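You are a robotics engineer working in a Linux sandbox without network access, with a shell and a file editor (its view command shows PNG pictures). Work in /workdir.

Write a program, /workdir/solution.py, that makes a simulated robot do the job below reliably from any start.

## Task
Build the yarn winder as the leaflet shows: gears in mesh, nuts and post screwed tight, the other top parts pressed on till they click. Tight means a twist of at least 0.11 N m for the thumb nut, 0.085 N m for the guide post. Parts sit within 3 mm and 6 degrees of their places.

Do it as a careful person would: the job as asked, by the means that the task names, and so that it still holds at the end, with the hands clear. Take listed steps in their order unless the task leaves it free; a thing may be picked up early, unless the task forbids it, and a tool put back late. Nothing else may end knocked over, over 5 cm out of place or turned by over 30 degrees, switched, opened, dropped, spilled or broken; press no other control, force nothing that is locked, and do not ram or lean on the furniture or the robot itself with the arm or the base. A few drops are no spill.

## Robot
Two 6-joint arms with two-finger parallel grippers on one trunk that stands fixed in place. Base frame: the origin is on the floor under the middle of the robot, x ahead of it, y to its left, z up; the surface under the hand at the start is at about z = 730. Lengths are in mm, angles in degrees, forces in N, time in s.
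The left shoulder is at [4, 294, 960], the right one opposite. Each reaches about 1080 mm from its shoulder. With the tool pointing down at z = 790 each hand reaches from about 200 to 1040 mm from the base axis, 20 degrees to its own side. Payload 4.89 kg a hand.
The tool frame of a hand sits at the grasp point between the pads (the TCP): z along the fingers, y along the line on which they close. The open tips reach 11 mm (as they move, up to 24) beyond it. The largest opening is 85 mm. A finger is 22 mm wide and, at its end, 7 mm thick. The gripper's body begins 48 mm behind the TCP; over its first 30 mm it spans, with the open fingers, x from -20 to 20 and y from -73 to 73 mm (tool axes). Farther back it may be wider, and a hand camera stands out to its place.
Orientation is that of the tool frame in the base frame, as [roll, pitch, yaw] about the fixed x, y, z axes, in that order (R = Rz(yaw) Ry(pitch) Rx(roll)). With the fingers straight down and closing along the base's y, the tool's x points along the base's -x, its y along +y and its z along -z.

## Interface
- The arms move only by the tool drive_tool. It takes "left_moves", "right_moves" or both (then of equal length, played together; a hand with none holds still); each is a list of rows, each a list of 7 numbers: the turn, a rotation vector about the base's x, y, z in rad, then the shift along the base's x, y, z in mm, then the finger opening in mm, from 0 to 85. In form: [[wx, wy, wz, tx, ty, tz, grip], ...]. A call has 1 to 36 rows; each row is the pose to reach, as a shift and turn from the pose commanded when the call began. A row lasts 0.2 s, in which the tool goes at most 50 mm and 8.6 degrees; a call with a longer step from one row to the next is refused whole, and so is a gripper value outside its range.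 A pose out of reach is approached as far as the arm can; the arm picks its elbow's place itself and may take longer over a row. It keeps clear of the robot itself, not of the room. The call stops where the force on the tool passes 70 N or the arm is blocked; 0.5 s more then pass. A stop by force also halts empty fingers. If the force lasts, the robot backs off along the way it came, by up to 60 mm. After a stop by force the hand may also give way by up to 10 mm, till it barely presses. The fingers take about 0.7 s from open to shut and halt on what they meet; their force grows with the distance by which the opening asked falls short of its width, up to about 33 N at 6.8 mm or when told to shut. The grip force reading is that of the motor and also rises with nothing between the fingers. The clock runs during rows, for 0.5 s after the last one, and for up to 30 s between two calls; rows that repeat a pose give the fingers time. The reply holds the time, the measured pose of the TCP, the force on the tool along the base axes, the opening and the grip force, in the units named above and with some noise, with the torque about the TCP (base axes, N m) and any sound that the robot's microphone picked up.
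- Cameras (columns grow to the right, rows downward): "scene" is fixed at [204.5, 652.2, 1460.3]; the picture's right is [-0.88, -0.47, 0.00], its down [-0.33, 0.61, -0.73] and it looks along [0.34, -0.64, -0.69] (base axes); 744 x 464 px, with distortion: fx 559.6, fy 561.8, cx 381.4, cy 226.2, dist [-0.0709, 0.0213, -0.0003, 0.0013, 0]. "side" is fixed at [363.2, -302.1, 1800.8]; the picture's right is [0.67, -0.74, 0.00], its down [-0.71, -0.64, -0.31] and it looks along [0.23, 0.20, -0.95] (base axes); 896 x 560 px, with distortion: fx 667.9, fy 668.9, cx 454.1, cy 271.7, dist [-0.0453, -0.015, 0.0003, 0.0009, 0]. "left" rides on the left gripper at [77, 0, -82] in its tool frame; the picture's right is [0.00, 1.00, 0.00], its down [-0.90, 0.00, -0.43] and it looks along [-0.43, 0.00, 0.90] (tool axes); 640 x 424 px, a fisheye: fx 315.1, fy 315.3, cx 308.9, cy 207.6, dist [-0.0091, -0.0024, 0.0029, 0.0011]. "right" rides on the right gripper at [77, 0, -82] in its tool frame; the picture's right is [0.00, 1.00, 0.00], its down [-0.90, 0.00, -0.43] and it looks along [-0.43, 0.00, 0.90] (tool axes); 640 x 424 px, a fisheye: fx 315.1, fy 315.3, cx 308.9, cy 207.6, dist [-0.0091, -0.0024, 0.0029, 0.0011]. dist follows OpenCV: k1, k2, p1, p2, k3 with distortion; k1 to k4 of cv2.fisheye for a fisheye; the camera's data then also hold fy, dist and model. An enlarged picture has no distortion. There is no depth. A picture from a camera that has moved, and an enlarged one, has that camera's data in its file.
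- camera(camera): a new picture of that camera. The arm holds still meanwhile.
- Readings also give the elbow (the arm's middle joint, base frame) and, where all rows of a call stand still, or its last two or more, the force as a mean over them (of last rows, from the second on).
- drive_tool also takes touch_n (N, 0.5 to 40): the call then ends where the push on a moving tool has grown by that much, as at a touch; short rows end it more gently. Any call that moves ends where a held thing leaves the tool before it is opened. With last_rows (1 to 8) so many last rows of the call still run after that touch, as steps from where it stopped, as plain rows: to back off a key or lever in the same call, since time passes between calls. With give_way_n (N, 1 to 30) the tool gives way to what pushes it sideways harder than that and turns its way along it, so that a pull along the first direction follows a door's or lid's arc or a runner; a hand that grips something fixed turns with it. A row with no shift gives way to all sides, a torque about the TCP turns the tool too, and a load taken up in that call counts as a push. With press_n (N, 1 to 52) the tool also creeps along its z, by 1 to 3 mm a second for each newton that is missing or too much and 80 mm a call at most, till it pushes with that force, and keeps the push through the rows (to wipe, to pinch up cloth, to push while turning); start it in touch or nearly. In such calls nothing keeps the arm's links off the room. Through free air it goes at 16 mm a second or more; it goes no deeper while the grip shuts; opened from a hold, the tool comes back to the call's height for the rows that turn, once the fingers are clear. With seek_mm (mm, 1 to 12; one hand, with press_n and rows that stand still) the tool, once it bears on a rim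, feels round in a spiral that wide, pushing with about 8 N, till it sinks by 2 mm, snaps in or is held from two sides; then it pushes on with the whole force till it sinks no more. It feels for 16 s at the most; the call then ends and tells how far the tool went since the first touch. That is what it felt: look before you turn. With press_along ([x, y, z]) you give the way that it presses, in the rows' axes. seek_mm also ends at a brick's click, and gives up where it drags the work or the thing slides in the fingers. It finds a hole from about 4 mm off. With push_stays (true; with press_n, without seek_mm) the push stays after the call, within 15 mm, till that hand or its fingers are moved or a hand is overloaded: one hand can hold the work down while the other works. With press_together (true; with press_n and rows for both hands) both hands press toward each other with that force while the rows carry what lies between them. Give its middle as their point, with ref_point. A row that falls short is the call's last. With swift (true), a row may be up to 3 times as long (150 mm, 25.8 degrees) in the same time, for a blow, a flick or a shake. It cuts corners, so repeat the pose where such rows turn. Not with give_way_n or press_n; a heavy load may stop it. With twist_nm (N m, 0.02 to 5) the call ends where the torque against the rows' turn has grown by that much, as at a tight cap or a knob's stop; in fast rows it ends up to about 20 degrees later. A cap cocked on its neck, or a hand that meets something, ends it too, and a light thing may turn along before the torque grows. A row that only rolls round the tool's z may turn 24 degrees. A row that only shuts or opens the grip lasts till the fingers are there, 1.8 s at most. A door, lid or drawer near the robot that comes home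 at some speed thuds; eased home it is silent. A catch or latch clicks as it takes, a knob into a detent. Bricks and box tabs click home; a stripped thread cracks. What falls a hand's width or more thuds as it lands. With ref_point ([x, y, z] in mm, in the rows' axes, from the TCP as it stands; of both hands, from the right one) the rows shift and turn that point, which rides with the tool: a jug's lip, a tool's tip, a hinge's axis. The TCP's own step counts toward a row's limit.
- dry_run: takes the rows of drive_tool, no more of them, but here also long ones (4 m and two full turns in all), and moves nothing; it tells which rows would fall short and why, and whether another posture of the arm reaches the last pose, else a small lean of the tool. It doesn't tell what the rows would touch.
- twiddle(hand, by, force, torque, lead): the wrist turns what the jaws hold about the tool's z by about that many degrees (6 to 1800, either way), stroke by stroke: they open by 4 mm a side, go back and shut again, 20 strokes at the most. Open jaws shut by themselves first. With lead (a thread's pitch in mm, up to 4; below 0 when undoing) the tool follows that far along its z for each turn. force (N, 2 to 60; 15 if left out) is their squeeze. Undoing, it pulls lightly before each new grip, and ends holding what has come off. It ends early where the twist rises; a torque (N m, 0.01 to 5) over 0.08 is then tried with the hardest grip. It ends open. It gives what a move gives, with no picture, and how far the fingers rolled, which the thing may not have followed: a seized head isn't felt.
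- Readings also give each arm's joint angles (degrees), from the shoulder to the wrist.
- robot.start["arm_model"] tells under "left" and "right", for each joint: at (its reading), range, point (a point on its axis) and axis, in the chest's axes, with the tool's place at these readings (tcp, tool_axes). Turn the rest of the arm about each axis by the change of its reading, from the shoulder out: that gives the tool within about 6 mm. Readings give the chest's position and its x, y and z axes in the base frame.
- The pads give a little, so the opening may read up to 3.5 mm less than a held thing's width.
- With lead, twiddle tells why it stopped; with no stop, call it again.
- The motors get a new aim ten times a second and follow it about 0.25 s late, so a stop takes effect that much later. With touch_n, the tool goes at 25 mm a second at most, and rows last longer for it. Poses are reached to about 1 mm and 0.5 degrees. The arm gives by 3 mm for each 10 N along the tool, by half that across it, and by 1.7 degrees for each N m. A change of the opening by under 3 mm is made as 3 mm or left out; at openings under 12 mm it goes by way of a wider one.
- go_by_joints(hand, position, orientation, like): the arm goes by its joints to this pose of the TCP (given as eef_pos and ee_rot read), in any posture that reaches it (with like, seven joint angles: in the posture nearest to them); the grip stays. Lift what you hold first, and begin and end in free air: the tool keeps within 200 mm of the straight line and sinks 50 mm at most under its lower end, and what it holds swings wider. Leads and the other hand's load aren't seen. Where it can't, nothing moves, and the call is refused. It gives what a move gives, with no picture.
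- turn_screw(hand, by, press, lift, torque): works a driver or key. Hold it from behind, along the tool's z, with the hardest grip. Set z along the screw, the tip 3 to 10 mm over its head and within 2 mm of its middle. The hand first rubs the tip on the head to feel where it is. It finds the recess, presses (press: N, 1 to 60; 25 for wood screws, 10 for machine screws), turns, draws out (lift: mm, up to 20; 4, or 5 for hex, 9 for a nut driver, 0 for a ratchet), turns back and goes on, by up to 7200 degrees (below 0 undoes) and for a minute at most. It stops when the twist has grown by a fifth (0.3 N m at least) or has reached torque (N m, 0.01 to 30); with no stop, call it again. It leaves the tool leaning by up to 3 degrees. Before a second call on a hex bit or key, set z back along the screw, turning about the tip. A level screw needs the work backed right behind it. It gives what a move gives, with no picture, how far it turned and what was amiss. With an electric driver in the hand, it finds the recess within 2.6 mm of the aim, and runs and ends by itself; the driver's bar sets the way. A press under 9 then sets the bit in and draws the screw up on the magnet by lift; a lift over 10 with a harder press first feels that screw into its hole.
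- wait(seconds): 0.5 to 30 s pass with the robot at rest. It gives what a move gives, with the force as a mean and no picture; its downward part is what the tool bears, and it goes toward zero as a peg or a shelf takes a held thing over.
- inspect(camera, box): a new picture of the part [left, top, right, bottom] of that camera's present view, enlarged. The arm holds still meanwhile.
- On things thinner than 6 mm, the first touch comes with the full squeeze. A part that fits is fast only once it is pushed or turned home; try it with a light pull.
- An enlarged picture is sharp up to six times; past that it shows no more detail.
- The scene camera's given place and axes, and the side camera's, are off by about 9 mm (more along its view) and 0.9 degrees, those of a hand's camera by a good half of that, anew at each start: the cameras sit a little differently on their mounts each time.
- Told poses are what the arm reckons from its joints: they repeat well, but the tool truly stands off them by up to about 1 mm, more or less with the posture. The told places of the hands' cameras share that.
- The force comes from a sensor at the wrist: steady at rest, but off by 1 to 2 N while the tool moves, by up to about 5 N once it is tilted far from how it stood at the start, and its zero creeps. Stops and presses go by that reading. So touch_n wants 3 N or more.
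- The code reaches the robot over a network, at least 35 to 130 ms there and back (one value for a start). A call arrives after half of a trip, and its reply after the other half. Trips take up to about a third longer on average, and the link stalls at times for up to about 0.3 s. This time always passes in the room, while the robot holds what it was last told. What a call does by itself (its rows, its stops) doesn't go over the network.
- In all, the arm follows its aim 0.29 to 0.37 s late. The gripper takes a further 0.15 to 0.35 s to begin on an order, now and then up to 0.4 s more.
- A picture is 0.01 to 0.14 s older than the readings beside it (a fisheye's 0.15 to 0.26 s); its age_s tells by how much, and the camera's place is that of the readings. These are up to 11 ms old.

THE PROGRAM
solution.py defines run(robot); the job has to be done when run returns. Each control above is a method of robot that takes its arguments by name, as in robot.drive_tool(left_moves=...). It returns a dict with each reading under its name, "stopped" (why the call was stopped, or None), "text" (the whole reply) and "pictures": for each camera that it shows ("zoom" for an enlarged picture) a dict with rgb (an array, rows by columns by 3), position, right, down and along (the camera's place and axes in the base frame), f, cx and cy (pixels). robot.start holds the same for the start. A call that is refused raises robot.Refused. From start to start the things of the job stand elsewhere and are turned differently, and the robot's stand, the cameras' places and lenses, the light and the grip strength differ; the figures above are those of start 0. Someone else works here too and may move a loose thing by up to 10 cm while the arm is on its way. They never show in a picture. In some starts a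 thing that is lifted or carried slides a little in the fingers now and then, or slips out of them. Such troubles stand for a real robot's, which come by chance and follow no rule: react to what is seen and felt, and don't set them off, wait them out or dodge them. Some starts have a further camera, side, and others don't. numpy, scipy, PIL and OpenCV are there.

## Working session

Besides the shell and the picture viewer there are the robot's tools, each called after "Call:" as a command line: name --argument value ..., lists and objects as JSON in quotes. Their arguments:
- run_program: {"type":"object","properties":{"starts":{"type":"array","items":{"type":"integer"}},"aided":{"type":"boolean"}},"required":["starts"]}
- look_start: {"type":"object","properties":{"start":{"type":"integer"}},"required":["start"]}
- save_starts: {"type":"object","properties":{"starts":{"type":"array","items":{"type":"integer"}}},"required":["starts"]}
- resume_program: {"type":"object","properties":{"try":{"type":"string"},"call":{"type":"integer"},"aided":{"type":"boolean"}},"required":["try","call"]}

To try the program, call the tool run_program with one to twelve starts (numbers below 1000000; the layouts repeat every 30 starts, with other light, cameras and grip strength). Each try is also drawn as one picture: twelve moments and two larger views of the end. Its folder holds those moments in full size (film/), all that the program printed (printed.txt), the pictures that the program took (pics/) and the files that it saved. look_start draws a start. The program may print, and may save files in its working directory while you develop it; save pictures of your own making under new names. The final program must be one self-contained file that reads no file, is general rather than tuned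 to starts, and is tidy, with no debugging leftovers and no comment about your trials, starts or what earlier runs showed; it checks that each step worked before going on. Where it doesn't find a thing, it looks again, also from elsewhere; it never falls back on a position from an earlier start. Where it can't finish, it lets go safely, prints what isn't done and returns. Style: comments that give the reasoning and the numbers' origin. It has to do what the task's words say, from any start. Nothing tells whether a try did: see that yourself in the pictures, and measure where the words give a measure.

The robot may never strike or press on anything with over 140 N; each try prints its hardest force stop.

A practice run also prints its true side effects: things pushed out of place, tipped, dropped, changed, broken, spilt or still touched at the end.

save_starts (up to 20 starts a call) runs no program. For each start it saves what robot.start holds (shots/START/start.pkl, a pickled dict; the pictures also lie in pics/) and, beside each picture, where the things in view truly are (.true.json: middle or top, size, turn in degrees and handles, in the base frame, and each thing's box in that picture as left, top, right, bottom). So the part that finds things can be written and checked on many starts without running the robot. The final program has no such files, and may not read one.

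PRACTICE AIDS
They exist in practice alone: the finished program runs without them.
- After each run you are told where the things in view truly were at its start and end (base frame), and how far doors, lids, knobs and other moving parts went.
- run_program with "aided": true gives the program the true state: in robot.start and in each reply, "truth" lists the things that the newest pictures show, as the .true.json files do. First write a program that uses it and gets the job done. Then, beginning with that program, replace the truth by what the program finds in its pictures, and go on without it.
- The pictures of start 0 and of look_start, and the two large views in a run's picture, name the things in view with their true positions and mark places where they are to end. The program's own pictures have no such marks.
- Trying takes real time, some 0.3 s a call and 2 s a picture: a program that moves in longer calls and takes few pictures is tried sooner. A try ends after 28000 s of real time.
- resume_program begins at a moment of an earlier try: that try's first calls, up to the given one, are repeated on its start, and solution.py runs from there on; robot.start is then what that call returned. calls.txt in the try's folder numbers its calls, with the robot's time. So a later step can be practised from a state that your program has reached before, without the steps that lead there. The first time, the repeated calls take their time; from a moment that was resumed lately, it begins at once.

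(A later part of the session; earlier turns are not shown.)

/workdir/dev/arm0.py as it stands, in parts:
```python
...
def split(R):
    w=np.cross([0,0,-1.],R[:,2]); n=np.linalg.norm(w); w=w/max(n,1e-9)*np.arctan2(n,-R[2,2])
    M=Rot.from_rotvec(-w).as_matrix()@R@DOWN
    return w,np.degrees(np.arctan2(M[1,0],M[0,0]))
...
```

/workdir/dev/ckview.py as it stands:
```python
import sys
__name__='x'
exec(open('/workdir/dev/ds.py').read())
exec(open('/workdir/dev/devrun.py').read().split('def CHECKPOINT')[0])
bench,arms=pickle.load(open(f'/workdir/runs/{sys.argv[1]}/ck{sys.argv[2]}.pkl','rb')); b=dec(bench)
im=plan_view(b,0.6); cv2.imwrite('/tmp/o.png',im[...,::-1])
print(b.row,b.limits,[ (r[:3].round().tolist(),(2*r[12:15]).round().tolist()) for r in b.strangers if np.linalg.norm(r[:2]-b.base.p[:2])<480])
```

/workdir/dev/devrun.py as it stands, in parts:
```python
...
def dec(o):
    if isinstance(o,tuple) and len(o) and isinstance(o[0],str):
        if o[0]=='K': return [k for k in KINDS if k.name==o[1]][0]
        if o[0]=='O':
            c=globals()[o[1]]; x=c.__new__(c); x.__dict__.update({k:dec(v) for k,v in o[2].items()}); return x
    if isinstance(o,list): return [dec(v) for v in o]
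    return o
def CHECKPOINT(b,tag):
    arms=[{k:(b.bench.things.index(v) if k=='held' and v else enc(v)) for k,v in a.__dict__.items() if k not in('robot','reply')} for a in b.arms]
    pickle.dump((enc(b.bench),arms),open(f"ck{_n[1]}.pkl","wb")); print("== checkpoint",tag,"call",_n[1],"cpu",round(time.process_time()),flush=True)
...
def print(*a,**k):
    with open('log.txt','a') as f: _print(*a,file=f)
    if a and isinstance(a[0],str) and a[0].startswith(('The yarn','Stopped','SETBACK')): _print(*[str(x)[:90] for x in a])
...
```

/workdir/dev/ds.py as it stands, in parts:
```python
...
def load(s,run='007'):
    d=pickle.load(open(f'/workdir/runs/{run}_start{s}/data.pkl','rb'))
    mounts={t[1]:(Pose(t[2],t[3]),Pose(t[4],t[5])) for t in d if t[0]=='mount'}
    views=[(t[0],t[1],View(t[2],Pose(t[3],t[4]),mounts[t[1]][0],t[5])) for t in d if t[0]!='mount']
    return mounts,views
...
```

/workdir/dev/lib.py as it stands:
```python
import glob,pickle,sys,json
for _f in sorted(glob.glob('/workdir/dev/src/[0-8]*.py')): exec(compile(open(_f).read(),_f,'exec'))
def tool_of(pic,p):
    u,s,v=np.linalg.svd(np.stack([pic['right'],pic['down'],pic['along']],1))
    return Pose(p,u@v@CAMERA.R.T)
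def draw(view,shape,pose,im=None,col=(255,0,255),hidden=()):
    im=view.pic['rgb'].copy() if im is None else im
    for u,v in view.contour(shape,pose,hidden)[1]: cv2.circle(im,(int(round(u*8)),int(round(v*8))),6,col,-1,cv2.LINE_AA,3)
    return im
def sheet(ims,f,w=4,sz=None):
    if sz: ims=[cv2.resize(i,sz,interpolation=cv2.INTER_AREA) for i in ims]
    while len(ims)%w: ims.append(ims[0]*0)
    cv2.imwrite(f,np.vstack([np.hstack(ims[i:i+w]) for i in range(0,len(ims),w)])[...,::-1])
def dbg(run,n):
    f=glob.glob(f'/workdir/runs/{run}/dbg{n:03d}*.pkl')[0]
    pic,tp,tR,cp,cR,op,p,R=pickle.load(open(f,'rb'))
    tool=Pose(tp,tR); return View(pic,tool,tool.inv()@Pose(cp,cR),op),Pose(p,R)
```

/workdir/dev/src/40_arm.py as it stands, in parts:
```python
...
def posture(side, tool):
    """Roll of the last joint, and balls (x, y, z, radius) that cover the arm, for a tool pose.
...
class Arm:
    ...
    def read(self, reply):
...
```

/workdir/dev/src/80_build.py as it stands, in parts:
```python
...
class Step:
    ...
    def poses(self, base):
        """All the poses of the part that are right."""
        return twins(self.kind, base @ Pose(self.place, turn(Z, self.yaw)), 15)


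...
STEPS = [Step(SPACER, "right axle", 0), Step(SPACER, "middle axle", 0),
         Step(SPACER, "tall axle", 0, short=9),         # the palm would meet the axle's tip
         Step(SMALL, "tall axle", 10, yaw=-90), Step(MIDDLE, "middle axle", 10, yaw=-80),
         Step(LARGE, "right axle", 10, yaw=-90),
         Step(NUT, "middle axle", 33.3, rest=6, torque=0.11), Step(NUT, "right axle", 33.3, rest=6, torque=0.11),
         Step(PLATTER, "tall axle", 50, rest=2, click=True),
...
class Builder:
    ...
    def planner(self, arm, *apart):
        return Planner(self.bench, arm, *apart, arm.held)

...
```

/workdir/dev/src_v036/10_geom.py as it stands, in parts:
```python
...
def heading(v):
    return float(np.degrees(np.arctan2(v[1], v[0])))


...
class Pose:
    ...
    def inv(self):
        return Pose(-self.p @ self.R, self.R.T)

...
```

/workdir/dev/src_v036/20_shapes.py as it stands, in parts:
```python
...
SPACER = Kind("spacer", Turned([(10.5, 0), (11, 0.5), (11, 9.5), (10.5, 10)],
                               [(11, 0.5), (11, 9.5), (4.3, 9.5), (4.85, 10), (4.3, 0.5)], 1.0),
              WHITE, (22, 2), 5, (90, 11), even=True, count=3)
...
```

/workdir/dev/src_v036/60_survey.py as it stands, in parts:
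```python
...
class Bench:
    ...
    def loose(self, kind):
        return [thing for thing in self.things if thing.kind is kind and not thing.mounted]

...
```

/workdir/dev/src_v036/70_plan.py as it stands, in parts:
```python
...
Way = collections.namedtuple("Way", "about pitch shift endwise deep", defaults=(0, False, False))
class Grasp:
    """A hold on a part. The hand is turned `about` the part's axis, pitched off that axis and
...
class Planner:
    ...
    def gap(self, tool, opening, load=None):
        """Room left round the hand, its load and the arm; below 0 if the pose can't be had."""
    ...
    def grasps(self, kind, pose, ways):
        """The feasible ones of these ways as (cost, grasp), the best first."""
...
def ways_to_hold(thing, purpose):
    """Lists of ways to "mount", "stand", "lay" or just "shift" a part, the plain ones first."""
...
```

View /workdir/runs/037_start51/film.png

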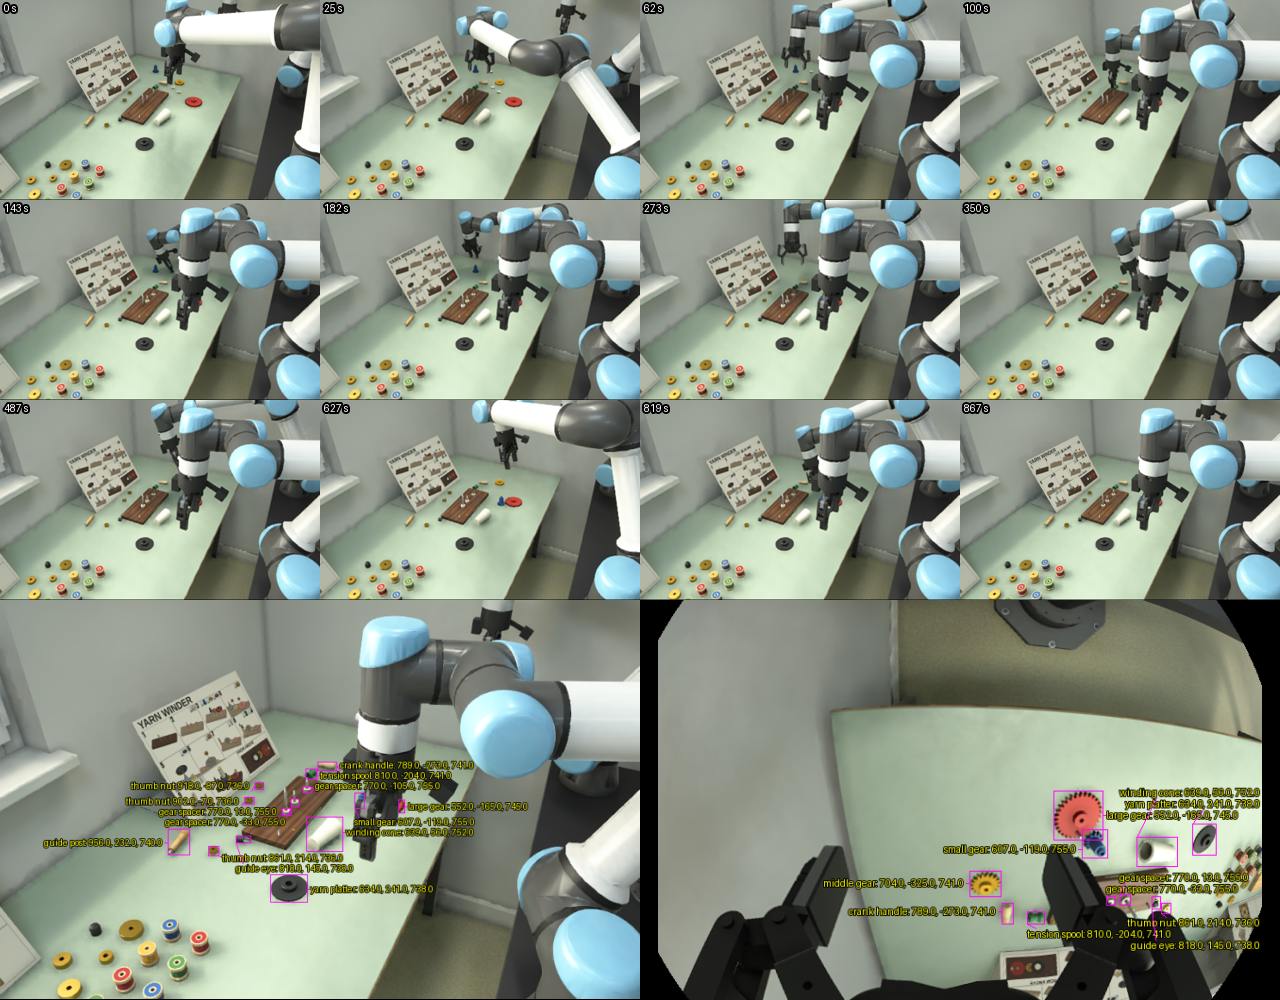

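```bash
cd /workdir; cat dev/src/60_survey.py
```

```text
# ---------------------------------------------------------------------------------------------
# Finding what lies on the table
# ---------------------------------------------------------------------------------------------
def find_leaflet(view, base):
    """The leaflet's pose, or None: its board is looked for anywhere behind the base."""
    # Its print has bolder edges than its white rim, so only the loss of the table's green counts.
    _, colour, seen = top_view(view, base.p[2] - BASE_THICK, 250, 5.0)
    greenness = cv2.GaussianBlur(view.colour - table_colour(colour[seen]), (0, 0), 1.0)[..., 1:].sum(-1)
    view = copy.copy(view)
    view.edges = np.clip(greenness, 0.02, 0.11)[..., None] * np.float32([2, 2, 2])
    poses = [base @ Pose([x, y, -BASE_THICK], turn(Z, yaw))
             for x in (160, 210, 260) for y in range(-90, 181, 30) for yaw in range(-8, 9, 2)]
    score, pose = search(view, LEAFLET, poses, 28, 3.0)[0]
    return refine(view, LEAFLET, pose, motions([9 * X, 9 * Y], [2 * Z]), 8.0)[0] if score > 0.2 else None


def table_edge(views, base, outward, hidden):
    """How far from the base's middle the table ends, along one of the base's axes; 800 at the most."""
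    reach, along = np.arange(200, 800, 2.0), np.arange(-300, 301, 6.0)
    points = base @ (reach[:, None, None] * outward + along[:, None] * np.cross(Z, outward) - BASE_THICK * Z)
    steps = []
    for view in views:
        colour = cv2.blur(sample(view.edges, view.project(points)), (5, 1))
        seen = view.shows(points, 2) & ~behind(points, view.cam.p, hidden, 10)
        steps.append(np.where(seen[4:] & seen[:-4], np.linalg.norm(colour[4:] - colour[:-4], axis=-1), -1))
    # The edge is the first line out from the base along which nearly everything changes colour.
    lines = np.array([np.percentile(row[row >= 0], 25) if (row >= 0).sum() > 30 else 0 for row in np.hstack(steps)])
    return float(reach[2 + np.argmax(lines > 0.07)]) if lines.max() > 0.07 else 800.0


class Spot:
    """A patch of a picture that isn't the table's colour, as it lies on the table."""

    def __init__(self, view, points, colours):
        self.view = view
        (x, y), size, angle = cv2.minAreaRect(points[:, :2].astype(np.float32))
        self.frame, self.size = Pose([x, y, points[0, 2]], turn(Z, angle)), np.array(size) + 2
        self.colour = np.median(colours, axis=0)


def mismatch(colour, kind):
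    """How unlike a kind's colour this one is, both less the table's; under 1 is alike."""
    # Glare mixes white into a colour, most of all on brass.
    glare = np.linspace(0, 0.7 if kind is NUT else 0.25, 8)[:, None]
    tints = kind.colour + glare * (np.array([0.5, 0.08, 0.05]) - kind.colour)
    # Light and shade change the brightness about four times as much as the hue.
    return np.linalg.norm((colour[..., None, :] - tints) / [0.55, 0.14, 0.17], axis=-1).min(-1)


def off_table(contrast, slack):
    """Where a colour, less the table's, can't be the table: sun and shade shift that between warm
    and cold, but leave it green."""
    greenness, warmth = contrast[..., 1] + contrast[..., 2], contrast[..., 1] - contrast[..., 2]
    return (np.abs(greenness) > 0.07 * slack) | (np.abs(warmth) > 0.24 * slack)


def find_spots(view, table, hidden, rear, grain=2.0):
    """All spots in a picture, apart from what the `hidden` blocks cover."""
    points, colour, seen = top_view(view, table + 8, grain=grain)
    seen &= ~behind(points, view.cam.p, hidden, 3)
    if seen.sum() < 500:
        return []
    # White that is wider than the cone (60 cm2) is sun on the table, unless it lies among the leaflets.
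    _, labels, sizes, _ = cv2.connectedComponentsWithStats(np.uint8(seen & clipped(colour) & (points[..., 0] < rear)))
    glare = (labels > 0) & (sizes[labels, cv2.CC_STAT_AREA] * grain ** 2 > 7000)
    colour = cv2.GaussianBlur((colour - table_colour(colour[seen])) * ~glare[..., None], (0, 0), 0.8)
    # The light varies over the table, so each place is compared with the bare table round it.
    contrast = colour
    for slack in (1.3, 1.0, 1.0):
        odd = seen & off_table(contrast, slack)
        bare = cv2.erode((seen & ~odd).astype(np.float32), np.ones((3, 3)))
        around = cv2.GaussianBlur(np.dstack([colour * bare[..., None], bare]), (0, 0), 24 / grain)
        contrast = colour - around[..., :3] / (around[..., 3:] + 1e-3)
    odd = cv2.morphologyEx(odd.astype(np.uint8), cv2.MORPH_OPEN, np.ones((2, 2)))
    count, labels = cv2.connectedComponents(cv2.morphologyEx(odd, cv2.MORPH_CLOSE, np.ones((3, 3))))
    patches = (labels == label for label in range(1, count))
    return [Spot(view, points[patch], contrast[patch]) for patch in patches if patch.sum() * grain ** 2 > 50]


def rolled(pose, span, count):
    """So many poses, turned about this one's axis by up to half the span either way."""
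    return [pose @ Pose([0, 0, 0], turn(Z, a)) for a in (np.arange(count) - count // 2) * span / count]


def centred(kind, middle, R):
    return Pose(middle - R @ kind.shape.middle, R)


def resting(kind, point, lying, step):
    """The poses that a part can have with its middle over a point of the surface that bears it."""
    if not lying:
        return rolled(Pose(point), kind.period, 12 if kind is EYE else 6 if kind.period < 360 else 1)
    tilt, height = kind.rest
    return [centred(kind, point + height * Z, turn(Z, a) @ turn(Y, tilt))
            for a in np.arange(0, 180 if kind.even else 360, step)]


def settled(kind, pose, point):
    """Of the poses in which a part rests over a point of the table, the one turned most like this."""
    axis, height = np.sign(pose.axis[2]) * Z, kind.height / 2
    if kind.lies(pose):
        axis, height = turn(Z, heading(pose.axis)) @ turn(Y, kind.rest[0]) @ Z, kind.rest[1]
    return centred(kind, point + height * Z, spin(swing(pose.axis, axis)) @ pose.R)


def propose(spot, table, kinds, hidden):
    """What a spot may be: (kind, pose) for each kind and way of resting that has its colour and size."""
    view, found = spot.view, []
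    grain = max(0.5, 1 / view.px_per_mm(spot.frame.p))
    for kind in (kind for kind in kinds if mismatch(spot.colour, kind) < 1.4):
        for lying in (False, True) if kind.rest else (False,):
            height = kind.rest[1] if lying else kind.height / 2
            point = view.on_plane(view.project(spot.frame.p), table + height) - height * Z
            poses = resting(kind, point, lying, 12)
            # The kind's outline, laid on the spot's plane, has to be about as long as the spot.
            outline = view.on_plane(view.project(poses[0] @ kind.surface), spot.frame.p[2])
            length = max(cv2.minAreaRect(outline[:, :2].astype(np.float32))[1])
            if 0.4 < spot.size.max() / length < 1.45:
                reach = 5 + max(0.0, length - spot.size.max()) / 2
                found.append((kind, search(view, kind.shape, poses, reach, grain, hidden)[0][1]))
    return found


def likeness(view, kind, pose, hidden):
    """How well a picture bears out a part in this pose, from 0 to 1; None if it doesn't show the place."""
    middle = pose @ kind.shape.middle
    inside = pose @ (kind.surface * [0.7, 0.7, 0.8] + kind.shape.middle / 5)
    shown = view.shows(inside, 2) & ~behind(inside, view.cam.p, hidden, 0)
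    if shown.mean() < 0.7:
        return None
    # The table's colour is taken close by, where it has the same light, but clear of the winder.
    for gaps in ((15, 35), (80, 130)):
        around = np.vstack([circle(max(kind.radius, kind.height / 2) + gap, 0, 5)[0] for gap in gaps]) + middle
        around = view.on_plane(view.project(around), TABLE)
        around = around[view.shows(around, 2) & ~behind(around, view.cam.p, hidden, 0)]
        if len(around) > 15:
            break
    else:
        return None
    table = table_colour(sample(view.colour, view.project(around)))
    colour = np.median(sample(view.colour, view.project(inside[shown])), axis=0) - table
    edges = search(view, kind.shape, [pose], 2.5, max(0.5, 1 / view.px_per_mm(middle)), hidden)[0][0]
    return edges / (1 + 0.3 * mismatch(colour, kind) ** 3)


def find_crank(view, pose, step):
    """The large gear's pose, turned by a multiple of `step` so that its crank pin is where it is seen."""
    def rating(pin):
        # The pin has edges, and its top is the one bright thing on that circle that isn't red.
        brightness, redness, _ = sample(view.colour, view.project(pin @ circle(1.5, 30, 1)[0])).mean(0)
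        return search(view, CRANK_PIN, [pin], 0.4, 0.4)[0][0] + (brightness - redness) / 4

    return max(rolled(pose, 360, 360 // step), key=lambda gear: rating(gear @ Pose(CRANK)))


def fit_resting(view, kind, point, reach, hidden):
    """(score, exact pose) of a part near a point of the surface that bears it."""
    freedom, results = [3 * X, 3 * Y, 0.3 * Z], []
    for lying in (False, True) if kind.rest else (False,):
        found = search(view, kind.shape, resting(kind, point, lying, 8), reach, 0.7, hidden)
        # A lying part looks much the same end for end, so the best pose of either way is tried.
        reverse = [item for item in found if item[1].axis @ found[0][1].axis < 0]
        for _, pose in found[:1] + reverse[:1]:
            turns = [5 * Z] if lying or len(found) > 1 else []
            if lying:
                # The eye's ring needn't lie level.
                rolls = rolled(pose, 90, 9) if kind is EYE else [pose]
                poses = [roll.turned(turn(Z, yaw), pose @ kind.shape.middle)
                         for roll in rolls for yaw in range(-6, 7, 2)]
                pose = search(view, kind.shape, poses, 4, 0.4, hidden)[0][1]
                turns += [8 * pose.axis] * (kind is EYE)
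            # A collar shows as an edge along over a third of its rim, a nut's plain top along a tenth.
            if not lying and kind is NUT and search(view, COLLAR, [pose], 1.2, 0.3, hidden)[0][0] > 0.23:
                pose = flipped(kind, pose)
            pose, support = refine(view, kind.shape, pose, motions(freedom, turns), 1.5, hidden)
            score = likeness(view, kind, pose, hidden)
            results.append((support, support if score is None else score, pose))
    _, score, pose = max(results, key=lambda item: item[0] + item[1])
    # The teeth leave the large gear's turn open by multiples of 12 degrees.
    return score, find_crank(view, pose, 12) if kind is LARGE else pose


def fit_held(view, kind, pose):
    """The pose of a part between the pads, last known as `pose`, and the share of contour seen."""
    x, y, z = view.tool.R.T
    middle = pose @ kind.shape.middle
    twist = [3 * pose.axis] if kind.period < 360 else []

    def fitted(poses):
        found = search(view, kind.shape, poses, 2.0, 0.4)[0][1]
        if kind.period < 360:
            found = search(view, kind.shape, rolled(found, min(kind.period, 64), 15), 2.5, 0.3)[0][1]
        return refine(view, kind.shape, found, motions([0.5 * x, 0.5 * y, 0.5 * z], [y] + twist), 0.6)

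    # Mostly it sits as it did. Else its weight has drawn it down or swung it about the line between the pads.
    best, support = fitted([pose])
    rating = support + 0.05
    for drops in ((0, 2, 4), (6, 8, 10, 12)):
        slid, seen = fitted([pose.turned(turn(y, tilt), middle) + -drop * Z
                             for drop in drops for tilt in range(-20, 21, 4)])
        shift = slid @ kind.shape.middle - middle
        # A shift along the line of sight hardly shows, so a flaw of the model can feign it.
        doubt = 0.015 * abs(shift @ unit(middle - view.cam.p))
        print("   same", round(support, 2), "slid", round(seen, 2), (shift @ view.tool.R).round(1), round(doubt, 2))  # dev
        if seen - doubt > rating:
            best, support, rating = slid, seen, seen - doubt
    return best, support


def fit_mounted(view, kind, seated, rise, hidden):
    """The pose of a part on its pin, up to `rise` over its seat, and the share of contour seen."""
    twist = [3 * Z] if kind.period < 360 else []
    poses = [pose + height * Z for height in np.arange(-1, rise)
             for pose in rolled(seated, min(kind.period, 40), 9 if twist else 1)]
    # The pin sets the part's place to 0.5 mm, so the slant of the view tells its height.
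    pose = search(view, kind.shape, poses, 0.3, 0.3, hidden)[0][1]
    pose = Pose([*seated.p[:2], pose.p[2]], pose.R)
    return refine(view, kind.shape, pose, motions([0.2 * X, 0.2 * Y, 2 * Z], twist), 0.8, hidden)


def colour_hull(views, kind, base, hidden):
    """The likeliest middles of a part on or by the winder: where all views show its colour."""
    axes = [np.arange(low, high, 4.0) for low, high in zip([*BASE_LOW - 40, -16], [*BASE_HIGH + 40, 110])]
    points = base @ np.stack(np.meshgrid(*axes, indexing="ij"), -1)
    hits, looks = np.zeros((2, *points.shape[:3]))
    for view in views:
        _, colour, shown = top_view(view, base.p[2] - BASE_THICK, 300, 6.0)
        contrast = cv2.GaussianBlur(view.colour - table_colour(colour[shown]), (0, 0), 1.2)
        alike = (mismatch(contrast, kind) < 1.3) & off_table(contrast, 1.0)
        seen = view.shows(points) & ~behind(points, view.cam.p, hidden, 0)
        hits += seen * sample(alike.astype(np.float32), view.project(points))
        looks += seen
    hull = gaussian_filter((hits / (looks + 1)) ** 3, max(kind.radius, kind.height / 2) / 8)
    peaks = hull == maximum_filter(hull, 7)
    peaks &= hull > hull.max() / 8
    return points[peaks][np.argsort(-hull[peaks])[:8]]


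def borne_out(views, kind, pose, hidden):
    """A part's likeness over those of the views that show its place from above; None if none does."""
    scores = [likeness(view, kind, pose, hidden) for view in views if unit(view.cam.p - pose.p)[2] > 0.6]
    scores = [score for score in scores if score is not None]
    return sum(scores) / (len(scores) + 0.3) if scores else None


def triangulate(views, kind, pose, reach, hidden):
    """The pose shifted to where the rays meet along which the views see the part."""
    weights, pulls = 0.01 * np.eye(3), np.zeros(3)
    for view in views:
        score, seen = search(view, kind.shape, [pose], reach, 1.0, hidden)[0]
        ray = unit(seen @ kind.shape.middle - view.cam.p)
        across = score ** 3 * (np.eye(3) - np.outer(ray, ray))
        weights, pulls = weights + 10 * across, pulls + 10 * across @ (seen.p - pose.p)
    return pose + np.linalg.solve(weights, pulls)


def fit_perched(views, kind, base, hidden):
    """(score, pose) of a part that has dropped onto the winder, where it may lean any way."""
    def rating(pose):
        return borne_out(views, kind, pose, hidden) or 0

    turns = [turn(Z, a) @ turn(Y, tilt) for tilt in range(0, 181 if kind is NUT else 121 if kind.rest else 61, 15)
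             for a in np.linspace(0, 360, 1 + int(24 * np.sin(np.radians(tilt))), False)]
    count, found = 4 if kind.period < 360 else 1, []
    for middle in colour_hull(views, kind, base, hidden):
        poses = [pose for R in turns for pose in rolled(centred(kind, middle, R), kind.period, count)]
        for view in [view for view in views if likeness(view, kind, poses[0], hidden) is not None][:3]:
            found += [triangulate(views, kind, pose, 8, hidden)
                      for _, pose in search(view, kind.shape, poses, 6 + kind.height / 6, 1.0)[:2]]
    results = [(0.0, base)]
    for pose in sorted(found, key=rating)[-4:]:
        for reach in (5, 2.5):
            for view in views:
                pose = refine(view, kind.shape, pose, motions(np.eye(3), 3 * np.eye(3)), 2.0, hidden)[0]
            pose = triangulate(views, kind, pose, reach, hidden)
        results.append((rating(pose), pose))
    score, pose = max(results, key=lambda item: item[0])
    return score, find_crank(views[0], pose, 12) if kind is LARGE and score else pose


def flipped(kind, pose):
    """The pose of the part end for end in the same place."""
    return pose @ Pose(kind.height * Z, turn(X, 180))


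def twins(kind, pose, step):
    """The poses, turned about its axis, in which a part looks as in this one; a round one's by `step`."""
    return rolled(pose, 360, 1 if kind is LARGE else round(360 / (kind.period % 360 or step)))


class Thing:
    """One part of the kit."""
    mounted = False
    perched = False     # it has dropped onto the winder
    tried = False       # an even part has been tried on its pin, so that its top end is known

    def __init__(self, kind, pose):
        self.kind, self.pose = kind, pose

    @property
    def middle(self):
        return self.pose @ self.kind.shape.middle

    @property
    def upright(self):
        return self.pose.axis[2] > 0.9

    @property
    def lying(self):
        return self.kind.lies(self.pose)

    def balls(self):
        points = self.pose @ self.kind.surface
        return np.c_[points, np.zeros(len(points))]

    def blocks(self):
        blocks = [column(self.pose, *cylinder) for cylinder in self.kind.bulk]
        if self.kind is LARGE:
            blocks.append(column(self.pose @ Pose(CRANK), 4, 10, 30))
        return blocks


KIT_REACH = 470     # the kit lies about this near its base; other kits farther off have like parts


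class Bench:
    """What is known of the table and the things on it."""

    def __init__(self, base, leaflet, right, near):
        self.base, self.table = base, base.p[2] - BASE_THICK
        self.things, self.strangers = [], []
        self.neighbours = []        # strangers that lay beyond the kit's reach from the first
        self.winder = [block(base, [*BASE_LOW, -BASE_THICK], [*BASE_HIGH, 0])]
        self.pins = [column(base @ Pose(tip * [1, 1, 0]), 4, 0, tip[2])
                     for name, tip in PINS.items() if name != "crank pin"]
        # The leaflet's stand is loose, so it gets 6 mm more all round for the error of its fit.
        wide = BOARD_WIDE / 2 + 6
        self.row = (base.inv() @ leaflet.p)[0]
        rear = self.row + FOOT_DEEP + 10
        self.room = [block(leaflet @ BOARD, [-6, -wide, -6], [40, wide, BOARD_LONG + 6]),
                     block(leaflet, [0, -wide, 0], [FOOT_DEEP + 6, wide, 8]),
                     block(leaflet, [130, -wide, 0], [FOOT_DEEP + 6, wide, 230]),
                     # Beyond the table's right edge and behind the leaflet there may be walls.
                     block(base, [-2000, -2000, -800], [2000, -right, 2000]),
                     block(base, [rear, -2000, -800], [2000, 2000, 2000])]
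        self.floor = block(base, [-2000, -2000, -40], [10 - near, 2000, -8])
        self.limits = np.array([-near, -right]), np.array([rear, 2000])

    def fixed(self):
        """Blocks for the base with all that is on it."""
        mounted = [row for thing in self.things if thing.mounted for row in thing.blocks()]
        return self.winder + self.pins + mounted

    def obstacles(self, *apart):
        loose = [row for thing in self.things if thing not in apart for row in thing.blocks()]
        return self.winder + self.pins + loose + self.room + self.strangers

    def loose(self, kind):
        return [thing for thing in self.things if thing.kind is kind and not thing.mounted]

    def missing(self, kind):
        return kind.count - sum(thing.kind is kind for thing in self.things)

    def take_stock(self, views):
        """Match the spots in these views with the parts that are still missing; gives the spots."""
        wanted = {kind: self.missing(kind) for kind in KINDS}
        hidden, ranked = self.fixed() + self.room, []
        spots = [spot for view in views
                 for spot in find_spots(view, self.table, hidden + [self.floor], self.base.p[0] + self.row)]
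        for spot in spots:
            for kind, pose in propose(spot, self.table, [kind for kind in KINDS if wanted[kind]], hidden):
                if any(other.kind is kind and other.pose.apart(pose) < 3 for _, other in ranked):
                    continue
                # One picture can mislead (glare whitens brass, a slant view lays a tall part down).
                score = borne_out(views, kind, pose, hidden) or 0
                far = max(0.0, pose.apart(self.base) - KIT_REACH)
                ranked.append((score - far / 300, Thing(kind, pose)))
        # Large parts come first among equals, as a detail of one can look like a small part.
        for score, thing in sorted(ranked, key=lambda item: -item[0] * item[1].kind.height ** 0.1):
            taken = [row for other in self.things for row in other.blocks()] + self.strangers
            if score > 0.15 and wanted[thing.kind] and clearance(thing.balls(), taken) > 0 \
                    and all(clearance(other.balls(), thing.blocks()) > 0 for other in self.things):
                self.things.append(thing)
                wanted[thing.kind] -= 1
        return spots

    def revise(self, views):
        """Strike the loose parts that these views show to be gone, and take stock anew."""
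        for thing in [thing for thing in self.things if not thing.mounted and not thing.perched]:
            score = borne_out(views, thing.kind, thing.pose, self.fixed() + self.room)
            if score is not None and score < 0.15:
                print("struck", thing.kind.name, round(score, 2), TRUTH(thing.kind, thing.pose))  # dev
                self.things.remove(thing)
        self.take_stock(views)

    def start_over(self, views):
        """Forget what lies on the table, take stock, and keep the spots that are left as obstacles."""
        self.things = [thing for thing in self.things if thing.mounted or thing.perched]
        self.strangers = list(self.neighbours)
        spots = self.take_stock(views)
        known = [row for thing in self.things for row in thing.blocks()]
        for spot in spots:
            if spot.size.min() > 13 and not behind(spot.frame.p[None], spot.view.cam.p, known, 6)[0]:
                # Strange things are low, but for those in a row with the leaflet: other leaflets.
                tall = (self.base.inv() @ spot.frame.p)[0] > self.row + 20 and spot.size.max() > 90
                half = spot.size / 2
                self.strangers.append(block(spot.frame, [*-half, -8], [*half, 280 if tall else 35]))
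        self.neighbours = self.neighbours or [row for row in self.strangers
                                              if np.linalg.norm(row[:3] - self.base.p) > KIT_REACH + 30]
```

```bash
cd /workdir; python3 dev/ckview.py 037_start54 63; grep "^stock" runs/037_start54/log.txt; cat dev/ds.py; grep -c "slipped from" runs/0{22,23,24,25,26,27,28,35,37}_start*/log.txt 2>/dev/null | grep -v ":0"; ls -la --time-style=full-iso runs/037_start*/log.txt; grep -h "checkpoint" runs/037_start5{0,5,9}/log.txt | grep "handle on"
```

```text
196.1646224187508 (array([-398., -526.]), array([ 399.16462242, 2000.        ])) []
stock [526.0, 398.0] [] [('thumb nut', [729.0, 228.0, 737.0], True), ('thumb nut', [849.0, 83.0, 737.0], True), ('thumb nut', [916.0, 36.0, 737.0], True), ('guide post', [606.0, 154.0, 740.0], False), ('platter', [756.0, 82.0, 738.0], True), ('spacer', [890.0, -81.0, 735.0], True), ('crank handle', [891.0, -206.0, 741.0], False), ('spacer', [968.0, -458.0, 735.0], True), ('spacer', [1036.0, -384.0, 735.0], True), ('guide eye', [535.0, 199.0, 738.0], False), ('small gear', [850.0, -436.0, 755.0], True), ('middle gear', [770.0, -335.0, 741.0], True), ('winding cone', [1037.0, 226.0, 752.0], False), ('tension spool', [910.0, -410.0, 742.0], False), ('large gear', [622.0, -413.0, 741.0], True)]
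exec(open('/workdir/dev/lib.py').read())
def load(s,run='007'):
    d=pickle.load(open(f'/workdir/runs/{run}_start{s}/data.pkl','rb'))
    mounts={t[1]:(Pose(t[2],t[3]),Pose(t[4],t[5])) for t in d if t[0]=='mount'}
    views=[(t[0],t[1],View(t[2],Pose(t[3],t[4]),mounts[t[1]][0],t[5])) for t in d if t[0]!='mount']
    return mounts,views
import re,ast
NAMES={'gear spacer':SPACER,'large gear':LARGE,'middle gear':MIDDLE,'small gear':SMALL,'thumb nut':NUT,'crank handle':HANDLE,'yarn platter':PLATTER,'winding cone':CONE,'tension spool':SPOOL,'guide post':POST,'guide eye':EYE}
sys.path.insert(0,'/workdir/dev'); from stats import truth
def bench_of(s):
    m,vs=load(s); base=m['left'][1]
    sv=[v for t,a,v in vs if t=='survey']
    lf=find_leaflet(sv[-1],base)
    hid=[block(base,[*BASE_LOW,-20],[*BASE_HIGH,0]),block(lf@BOARD,[0,-210,0],[3,210,303]),block(lf,[0,-210,0],[193,210,3])]
    b=Bench(base,lf,table_edge(sv,base,-Y,hid),table_edge(sv,base,-X,hid))
    b.start_over(sv); return b,sv,[k for k in KINDS if b.missing(k)]
def plan_view(b,sz=0.4):
    im=np.full((int(1000*sz),int(1600*sz),3),255,np.uint8)
    def px(p): return np.stack([(850-p[...,1])*sz,(1250-p[...,0])*sz],-1)
    def box(row,col):
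        c=np.array(list(itertools.product((-1,1),repeat=3)))*row[12:15]@row[3:12].reshape(3,3).T+row[:3]
        cv2.polylines(im,[cv2.convexHull(px(c).astype(np.int32))],True,col)
    for r in b.room+b.winder: box(r,(0,0,0))
    for r in b.strangers: box(r,(255,0,0) if r[14]>100 else (255,150,0))
    for t in b.things:
        for r in t.blocks(): box(r,(0,0,255))
    return im
runs/022_start32/log.txt:1
runs/028_start43/log.txt:1
runs/028_start47/log.txt:2
runs/028_start78/log.txt:1
runs/035_start61/log.txt:1
runs/035_start63/log.txt:2
runs/035_start66/log.txt:3
runs/037_start51/log.txt:1
runs/037_start55/log.txt:3
runs/037_start58/log.txt:1
runs/037_start80/log.txt:1
-rw-r--r-- 1 agent agent 26180 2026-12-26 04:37:29.230216736 +0000 runs/037_start20/log.txt
-rw-r--r-- 1 agent agent 27125 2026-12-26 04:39:49.413548611 +0000 runs/037_start50/log.txt
-rw-r--r-- 1 agent agent  8497 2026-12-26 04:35:34.120145847 +0000 runs/037_start51/log.txt
-rw-r--r-- 1 agent agent 31726 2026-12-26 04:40:20.475535819 +0000 runs/037_start52/log.txt
-rw-r--r-- 1 agent agent 31000 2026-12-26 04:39:15.793707514 +0000 runs/037_start53/log.txt
-rw-r--r-- 1 agent agent  4152 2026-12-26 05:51:39.470797811 +0000 runs/037_start54/log.txt
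-rw-r--r-- 1 agent agent 28057 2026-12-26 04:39:31.803362240 +0000 runs/037_start55/log.txt
-rw-r--r-- 1 agent agent 30155 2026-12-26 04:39:33.372582897 +0000 runs/037_start56/log.txt
-rw-r--r-- 1 agent agent 26472 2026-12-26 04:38:13.087331652 +0000 runs/037_start57/log.txt
-rw-r--r-- 1 agent agent 10228 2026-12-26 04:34:15.234924239 +0000 runs/037_start58/log.txt
-rw-r--r-- 1 agent agent 28196 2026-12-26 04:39:10.931916114 +0000 runs/037_start59/log.txt
-rw-r--r-- 1 agent agent 31770 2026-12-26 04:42:37.222312238 +0000 runs/037_start80/log.txt
== checkpoint crank handle on the crank pin call 552 cpu 81
== checkpoint crank handle on the crank pin call 566 cpu 83
== checkpoint crank handle on the crank pin call 567 cpu 69
```

View /tmp/o.png

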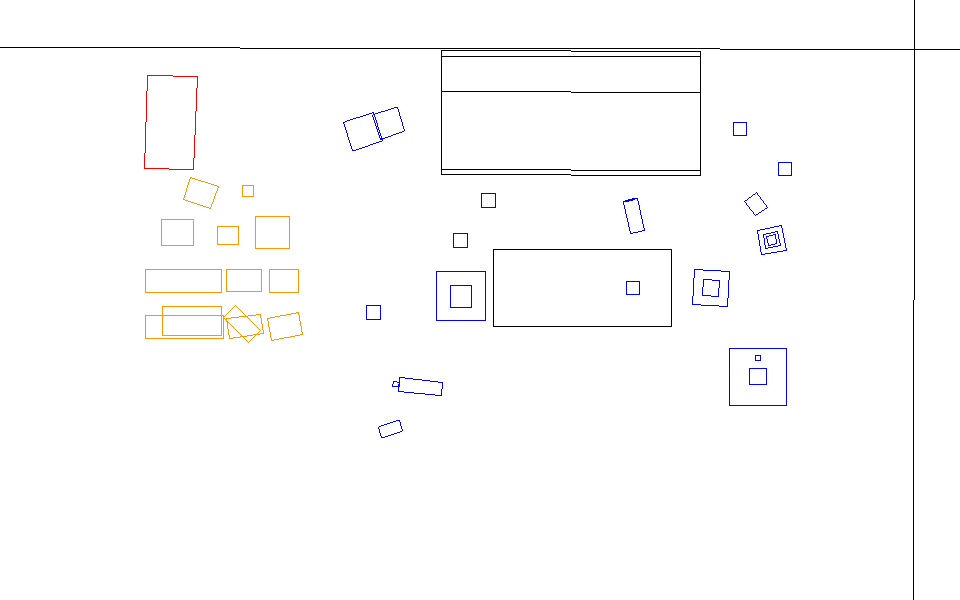

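```bash
cd /workdir; cat dev/fake.py; cat > dev/ck.py <<'E'
import sys,re,time,types
exec(open('/workdir/dev/ds.py').read())
exec(open('/workdir/dev/devrun.py').read().split('def CHECKPOINT')[0])
def builder_at(run,call):
    bench,arms=pickle.load(open(f'/workdir/runs/{run}/ck{call}.pkl','rb'))
    b=Builder.__new__(Builder); b.bench=dec(bench); b.lost=[]; b.spread=0.0; b.arms=[]
    for d in arms:
        a=Arm.__new__(Arm)
        for k,v in d.items(): setattr(a,k,b.bench.things[v] if k=='held' and v is not None else dec(v))
        b.arms.append(a)
    return b
E
cat > /tmp/t54.py <<'E'
exec(open('/workdir/dev/ck.py').read())
b=builder_at('037_start54',63); step=STEPS[1]
thing=min(b.bench.loose(SPACER),key=lambda t:np.linalg.norm(t.middle-b.bench.base.p)); print(thing.middle, thing.pose.axis, b.bench.table,[a.table for a in b.arms])
for arm in b.arms:
    P=b.planner(arm,thing)
    gs=P.grasps(SPACER,thing.pose,ways_to_hold(thing,'mount')[0]); print(arm.name,len(gs),[round(c,1) for c,_ in gs[:5]])
    g=Grasp(SPACER,thing.pose,Way(0,0),14,arm.table)
    print(' gap at grasp',P.gap(g.tool,g.opening),posture(arm.side,g.tool) is not None, posture(arm.side,g.hover) is not None)
    out=[]
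    for pose in step.poses(arm.base):
        tool=pose@g.hold.inv(); out.append((round(heading(tool.R[:,0])),[round(P.gap(tool+r*Z,32),1) for r in np.linspace(0,step.length+8,4)]))
    print(out)
    for ways in ways_to_hold(thing,'shift'):
        gs=P.grasps(SPACER,thing.pose,ways); print('  shift',len(gs),[(round(c,1),tuple(g.way)[:3]) for c,g in gs[:5]])
E
python3 /tmp/t54.py
```

```text
exec(open('/workdir/dev/ds.py').read())
import time,collections
def DEBUG(*a): pass
def CHECKPOINT(*a): pass
def TRUTH(*a): return ''
_print=print
LOG=[]
def print(*a): LOG.append(' '.join(map(str,a)))
class FakeArm(Arm):
    def __init__(s,name):
        s.name,s.side=name,1 if name=='left' else -1
        s.mount=CAMERA; s.park=Pose([380,400*s.side,1080],DOWN); s.asked=s.opening=85.; s.held=s.hold=None; s.tool=s.park
        s.reply=collections.defaultdict(lambda:None); s.calls=0; s.sounds=['snap']; s.path=0
    def drive(s,poses,**o):
        s.calls+=1; s.tool=poses[-1]
        if not s.held: s.opening=s.asked
        return s.reply
    def jaws(s,o):
        s.asked=o; s.opening=o; s.calls+=1
    def shut_on(s,w): s.asked=w-9; s.opening=s.width=w; s.calls+=1; return True
class Sim(Builder):
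    def __init__(s,bench):
        s.arms=[FakeArm('left'),FakeArm('right')]; s.bench=bench; s.lost=[]; s.spread=0; s.chance=np.random.default_rng(0)
        for a in s.arms: a.base=bench.base
    def locate(s,arm,thing): pass
    def check_hold(s,arm,*a): return True
    def screw(s,*a): return True
    def press(s,arm,f): return not (arm.held and arm.held.kind is SPOOL and not arm.held.tried)
    def push(s,*a): return False
    def seen_height(s,*a): return 0
    def follow_crank(s,step): return step
    def lose(s,thing,why): raise Setback(why)
def layout(s,seed=0):
    """truth layout s; seed>0 re-turns parts and permutes stand offset"""
    rng=np.random.default_rng(seed*100+s)
    T=truth(s); kit=[t for t in T if t['name'] in NAMES]
    bob=min([t['centre'] for t in T if 'bobbin' in t['name']],key=lambda c:c[0]+c[1],default=None)
    base=BASES[s] if s in BASES else np.array([bob[0]+65,bob[1]-513])
    base=Pose([*base,750])
    lf=[t for t in T if t['name']=='yarn winder leaflet']
    if s in LEAF: leaflet=LEAF[s]
    elif lf: leaflet=Pose([lf[0]['centre'][0]-96.5,lf[0]['centre'][1],730],turn(Z,lf[0]['yaw']+90))
    else:
        rel=np.array([t['centre'] for t in kit])[:,:2]-base.p[:2]
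        opts=[(x,y) for y in (50,20,80,0,104) for x in (190,202,230,300) if not ((rel[:,0]>x-35)&(abs(rel[:,1]-y)<245)).any()]
        leaflet=base@Pose([*min(opts,key=lambda o:o[0]),-20])
    b=Bench(base,leaflet,528,396)
    for t in kit:
        k=NAMES[t['name']]; yaw=t['yaw'] if not seed else rng.uniform(-180,180)
        if t['tilt']>45: R=turn(Z,yaw)@turn(Y,k.rest[0]); p=np.r_[t['centre'][:2],730+k.rest[1]]
        else: R=turn(Z,yaw); p=np.r_[t['centre'][:2],730+k.height/2]
        th=Thing(k,Pose(p-R@k.shape.middle,R))
        for _ in range(300):
            if clearance(th.balls(),b.obstacles())>0.5: break
            th.pose=th.pose.turned(turn(Z,rng.uniform(0,360)),p)
        b.things.append(th)
    for t in T:
        if t['name'] not in NAMES and t['name']!='yarn winder leaflet':
            c=t['centre']; b.strangers.append(block(Pose([c[0],c[1],738],turn(Z,t['yaw'])),[-t['size'][0]/2,-t['size'][1]/2,-8],[t['size'][0]/2,t['size'][1]/2,max(35,t['size'][2])]))
    return b
import os
if not os.path.exists('/workdir/dev/bases.pkl'):
    B,L={},{}
    for s in range(12):
        m,vs=load(s); B[s]=m['left'][1].p[:2]; l=find_leaflet([v for t,a,v in vs if t=='survey'][-1],m['left'][1]); L[s]=(l.p,l.R)
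    pickle.dump((B,L),open('/workdir/dev/bases.pkl','wb'))
BASES,LEAF=pickle.load(open('/workdir/dev/bases.pkl','rb')); LEAF={s:Pose(*v) for s,v in LEAF.items()}
def play(s,seed=0,verbose=False):
    b=Sim(layout(s,seed)); LOG.clear(); t=time.process_time(); fails=[]
    for step in STEPS:
        if not any(t.kind is step.kind and not t.mounted for t in b.bench.things): fails.append('absent '+step.name); continue
        try:
            try: b.mount(step)
            except Setback as e:
                if 'take hold' not in str(e): raise
                b.free_hands(); b.mount(step)
        except Setback as e:
            th=[t for t in b.bench.things if t.kind is step.kind and not t.mounted]; th=min(th,key=lambda t:np.linalg.norm(t.middle-b.bench.base.p))
            fails.append(f"{step.name}: {e} rel {(th.middle-b.bench.base.p)[:2].round()} abs {th.middle[:2].round()} dir {heading(th.pose.axis):.0f}")
            th.pose=step.poses(b.bench.base)[0]; th.mounted=True
            for a in b.arms: a.held=None; a.tool=a.park
    shifts=sum('plan shift' in l for l in LOG)
    _print(s,seed,'calls',sum(a.calls for a in b.arms),'shifts',shifts,'cpu',round(time.process_time()-t),fails,flush=True)
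    if verbose: _print('\n'.join(LOG))
    return b
if __name__=='__main__':
    for seed in eval(sys.argv[2]):
        for s in eval(sys.argv[1]): play(s,seed,len(sys.argv)>3)
[1035.63325562 -383.995585    735.05861034] [0. 0. 1.] 730.0586103444773 [np.float64(730.0586103444773), np.float64(729.3479913178647)]
left 0 []
 gap at grasp -inf False False
[(0, [-1.9, -1.9, 2.1, 12.8]), (15, [-10.1, -8.6, -0.8, 11.3]), (30, [1.0, 1.0, 3.5, 12.0]), (45, [2.7, 10.4, 10.9, 16.1]), (60, [2.7, 12.0, 12.0, 16.1]), (75, [2.7, 12.0, 12.0, 16.1]), (90, [2.7, 12.0, 12.0, 16.1]), (105, [2.7, 12.0, 12.0, 16.1]), (120, [2.7, 12.0, 12.0, 16.1]), (135, [2.7, 10.4, 10.9, 16.1]), (150, [1.0, 1.0, 3.5, 12.0]), (165, [-10.1, -8.6, -0.8, 11.3]), (180, [-1.9, -1.9, 2.1, 12.8]), (-165, [-10.1, -8.6, -0.8, 11.3]), (-150, [1.0, 1.0, 3.5, 12.0]), (-135, [2.7, 10.4, 10.9, 16.1]), (-120, [2.7, 12.0, 12.0, 16.1]), (-105, [2.7, 12.0, 12.0, 16.1]), (-90, [2.7, 12.0, 12.0, 16.1]), (-75, [2.7, 12.0, 12.0, 16.1]), (-60, [2.7, 12.0, 12.0, 16.1]), (-45, [2.7, 10.4, 10.9, 16.1]), (-30, [-inf, -inf, -inf, -inf]), (-15, [-10.1, -8.6, -0.8, 11.3])]
  shift 0 []
  shift 0 []
right 0 []
 gap at grasp -inf False False
[(0, [-2.2, -2.2, 1.4, 12.8]), (15, [-inf, -inf, -inf, -inf]), (30, [1.3, 1.3, 3.3, 12.1]), (45, [2.0, 10.6, 10.9, 15.5]), (60, [2.0, 11.8, 11.8, 15.4]), (75, [2.0, 11.8, 11.8, 15.4]), (90, [2.0, 11.8, 11.8, 15.4]), (105, [2.0, 11.8, 11.8, 15.4]), (120, [2.0, 11.8, 11.8, 15.4]), (135, [2.0, 10.2, 10.5, 15.5]), (150, [0.7, 0.7, 2.8, 11.9]), (165, [-10.4, -9.3, -1.5, 11.3]), (-180, [-2.2, -2.2, 1.4, 12.8]), (-165, [-9.8, -9.3, -1.5, 11.2]), (-150, [1.3, 1.3, 3.3, 12.1]), (-135, [2.0, 10.6, 10.9, 15.5]), (-120, [2.0, 11.8, 11.8, 15.4]), (-105, [2.0, 11.8, 11.8, 15.4]), (-90, [2.0, 11.8, 11.8, 15.4]), (-75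, [2.0, 11.8, 11.8, 15.4]), (-60, [2.0, 11.8, 11.8, 15.4]), (-45, [2.0, 10.2, 10.5, 15.5]), (-30, [0.7, 0.7, 2.8, 11.9]), (-15, [-10.4, -9.3, -1.5, 11.3])]
  shift 11 [(np.float64(2.0), (30, -26, 0)), (np.float64(2.3), (45, -26, 0)), (np.float64(2.3), (15, -26, 0)), (np.float64(3.1), (225, 26, 0)), (np.float64(3.3), (210, 26, 0))]
  shift 19 [(np.float64(2.6), (30, -26, 5)), (np.float64(2.7), (30, -26, -5)), (np.float64(2.7), (30, -14, 5)), (np.float64(2.8), (45, -26, -5)), (np.float64(2.8), (15, -26, 5))]
```

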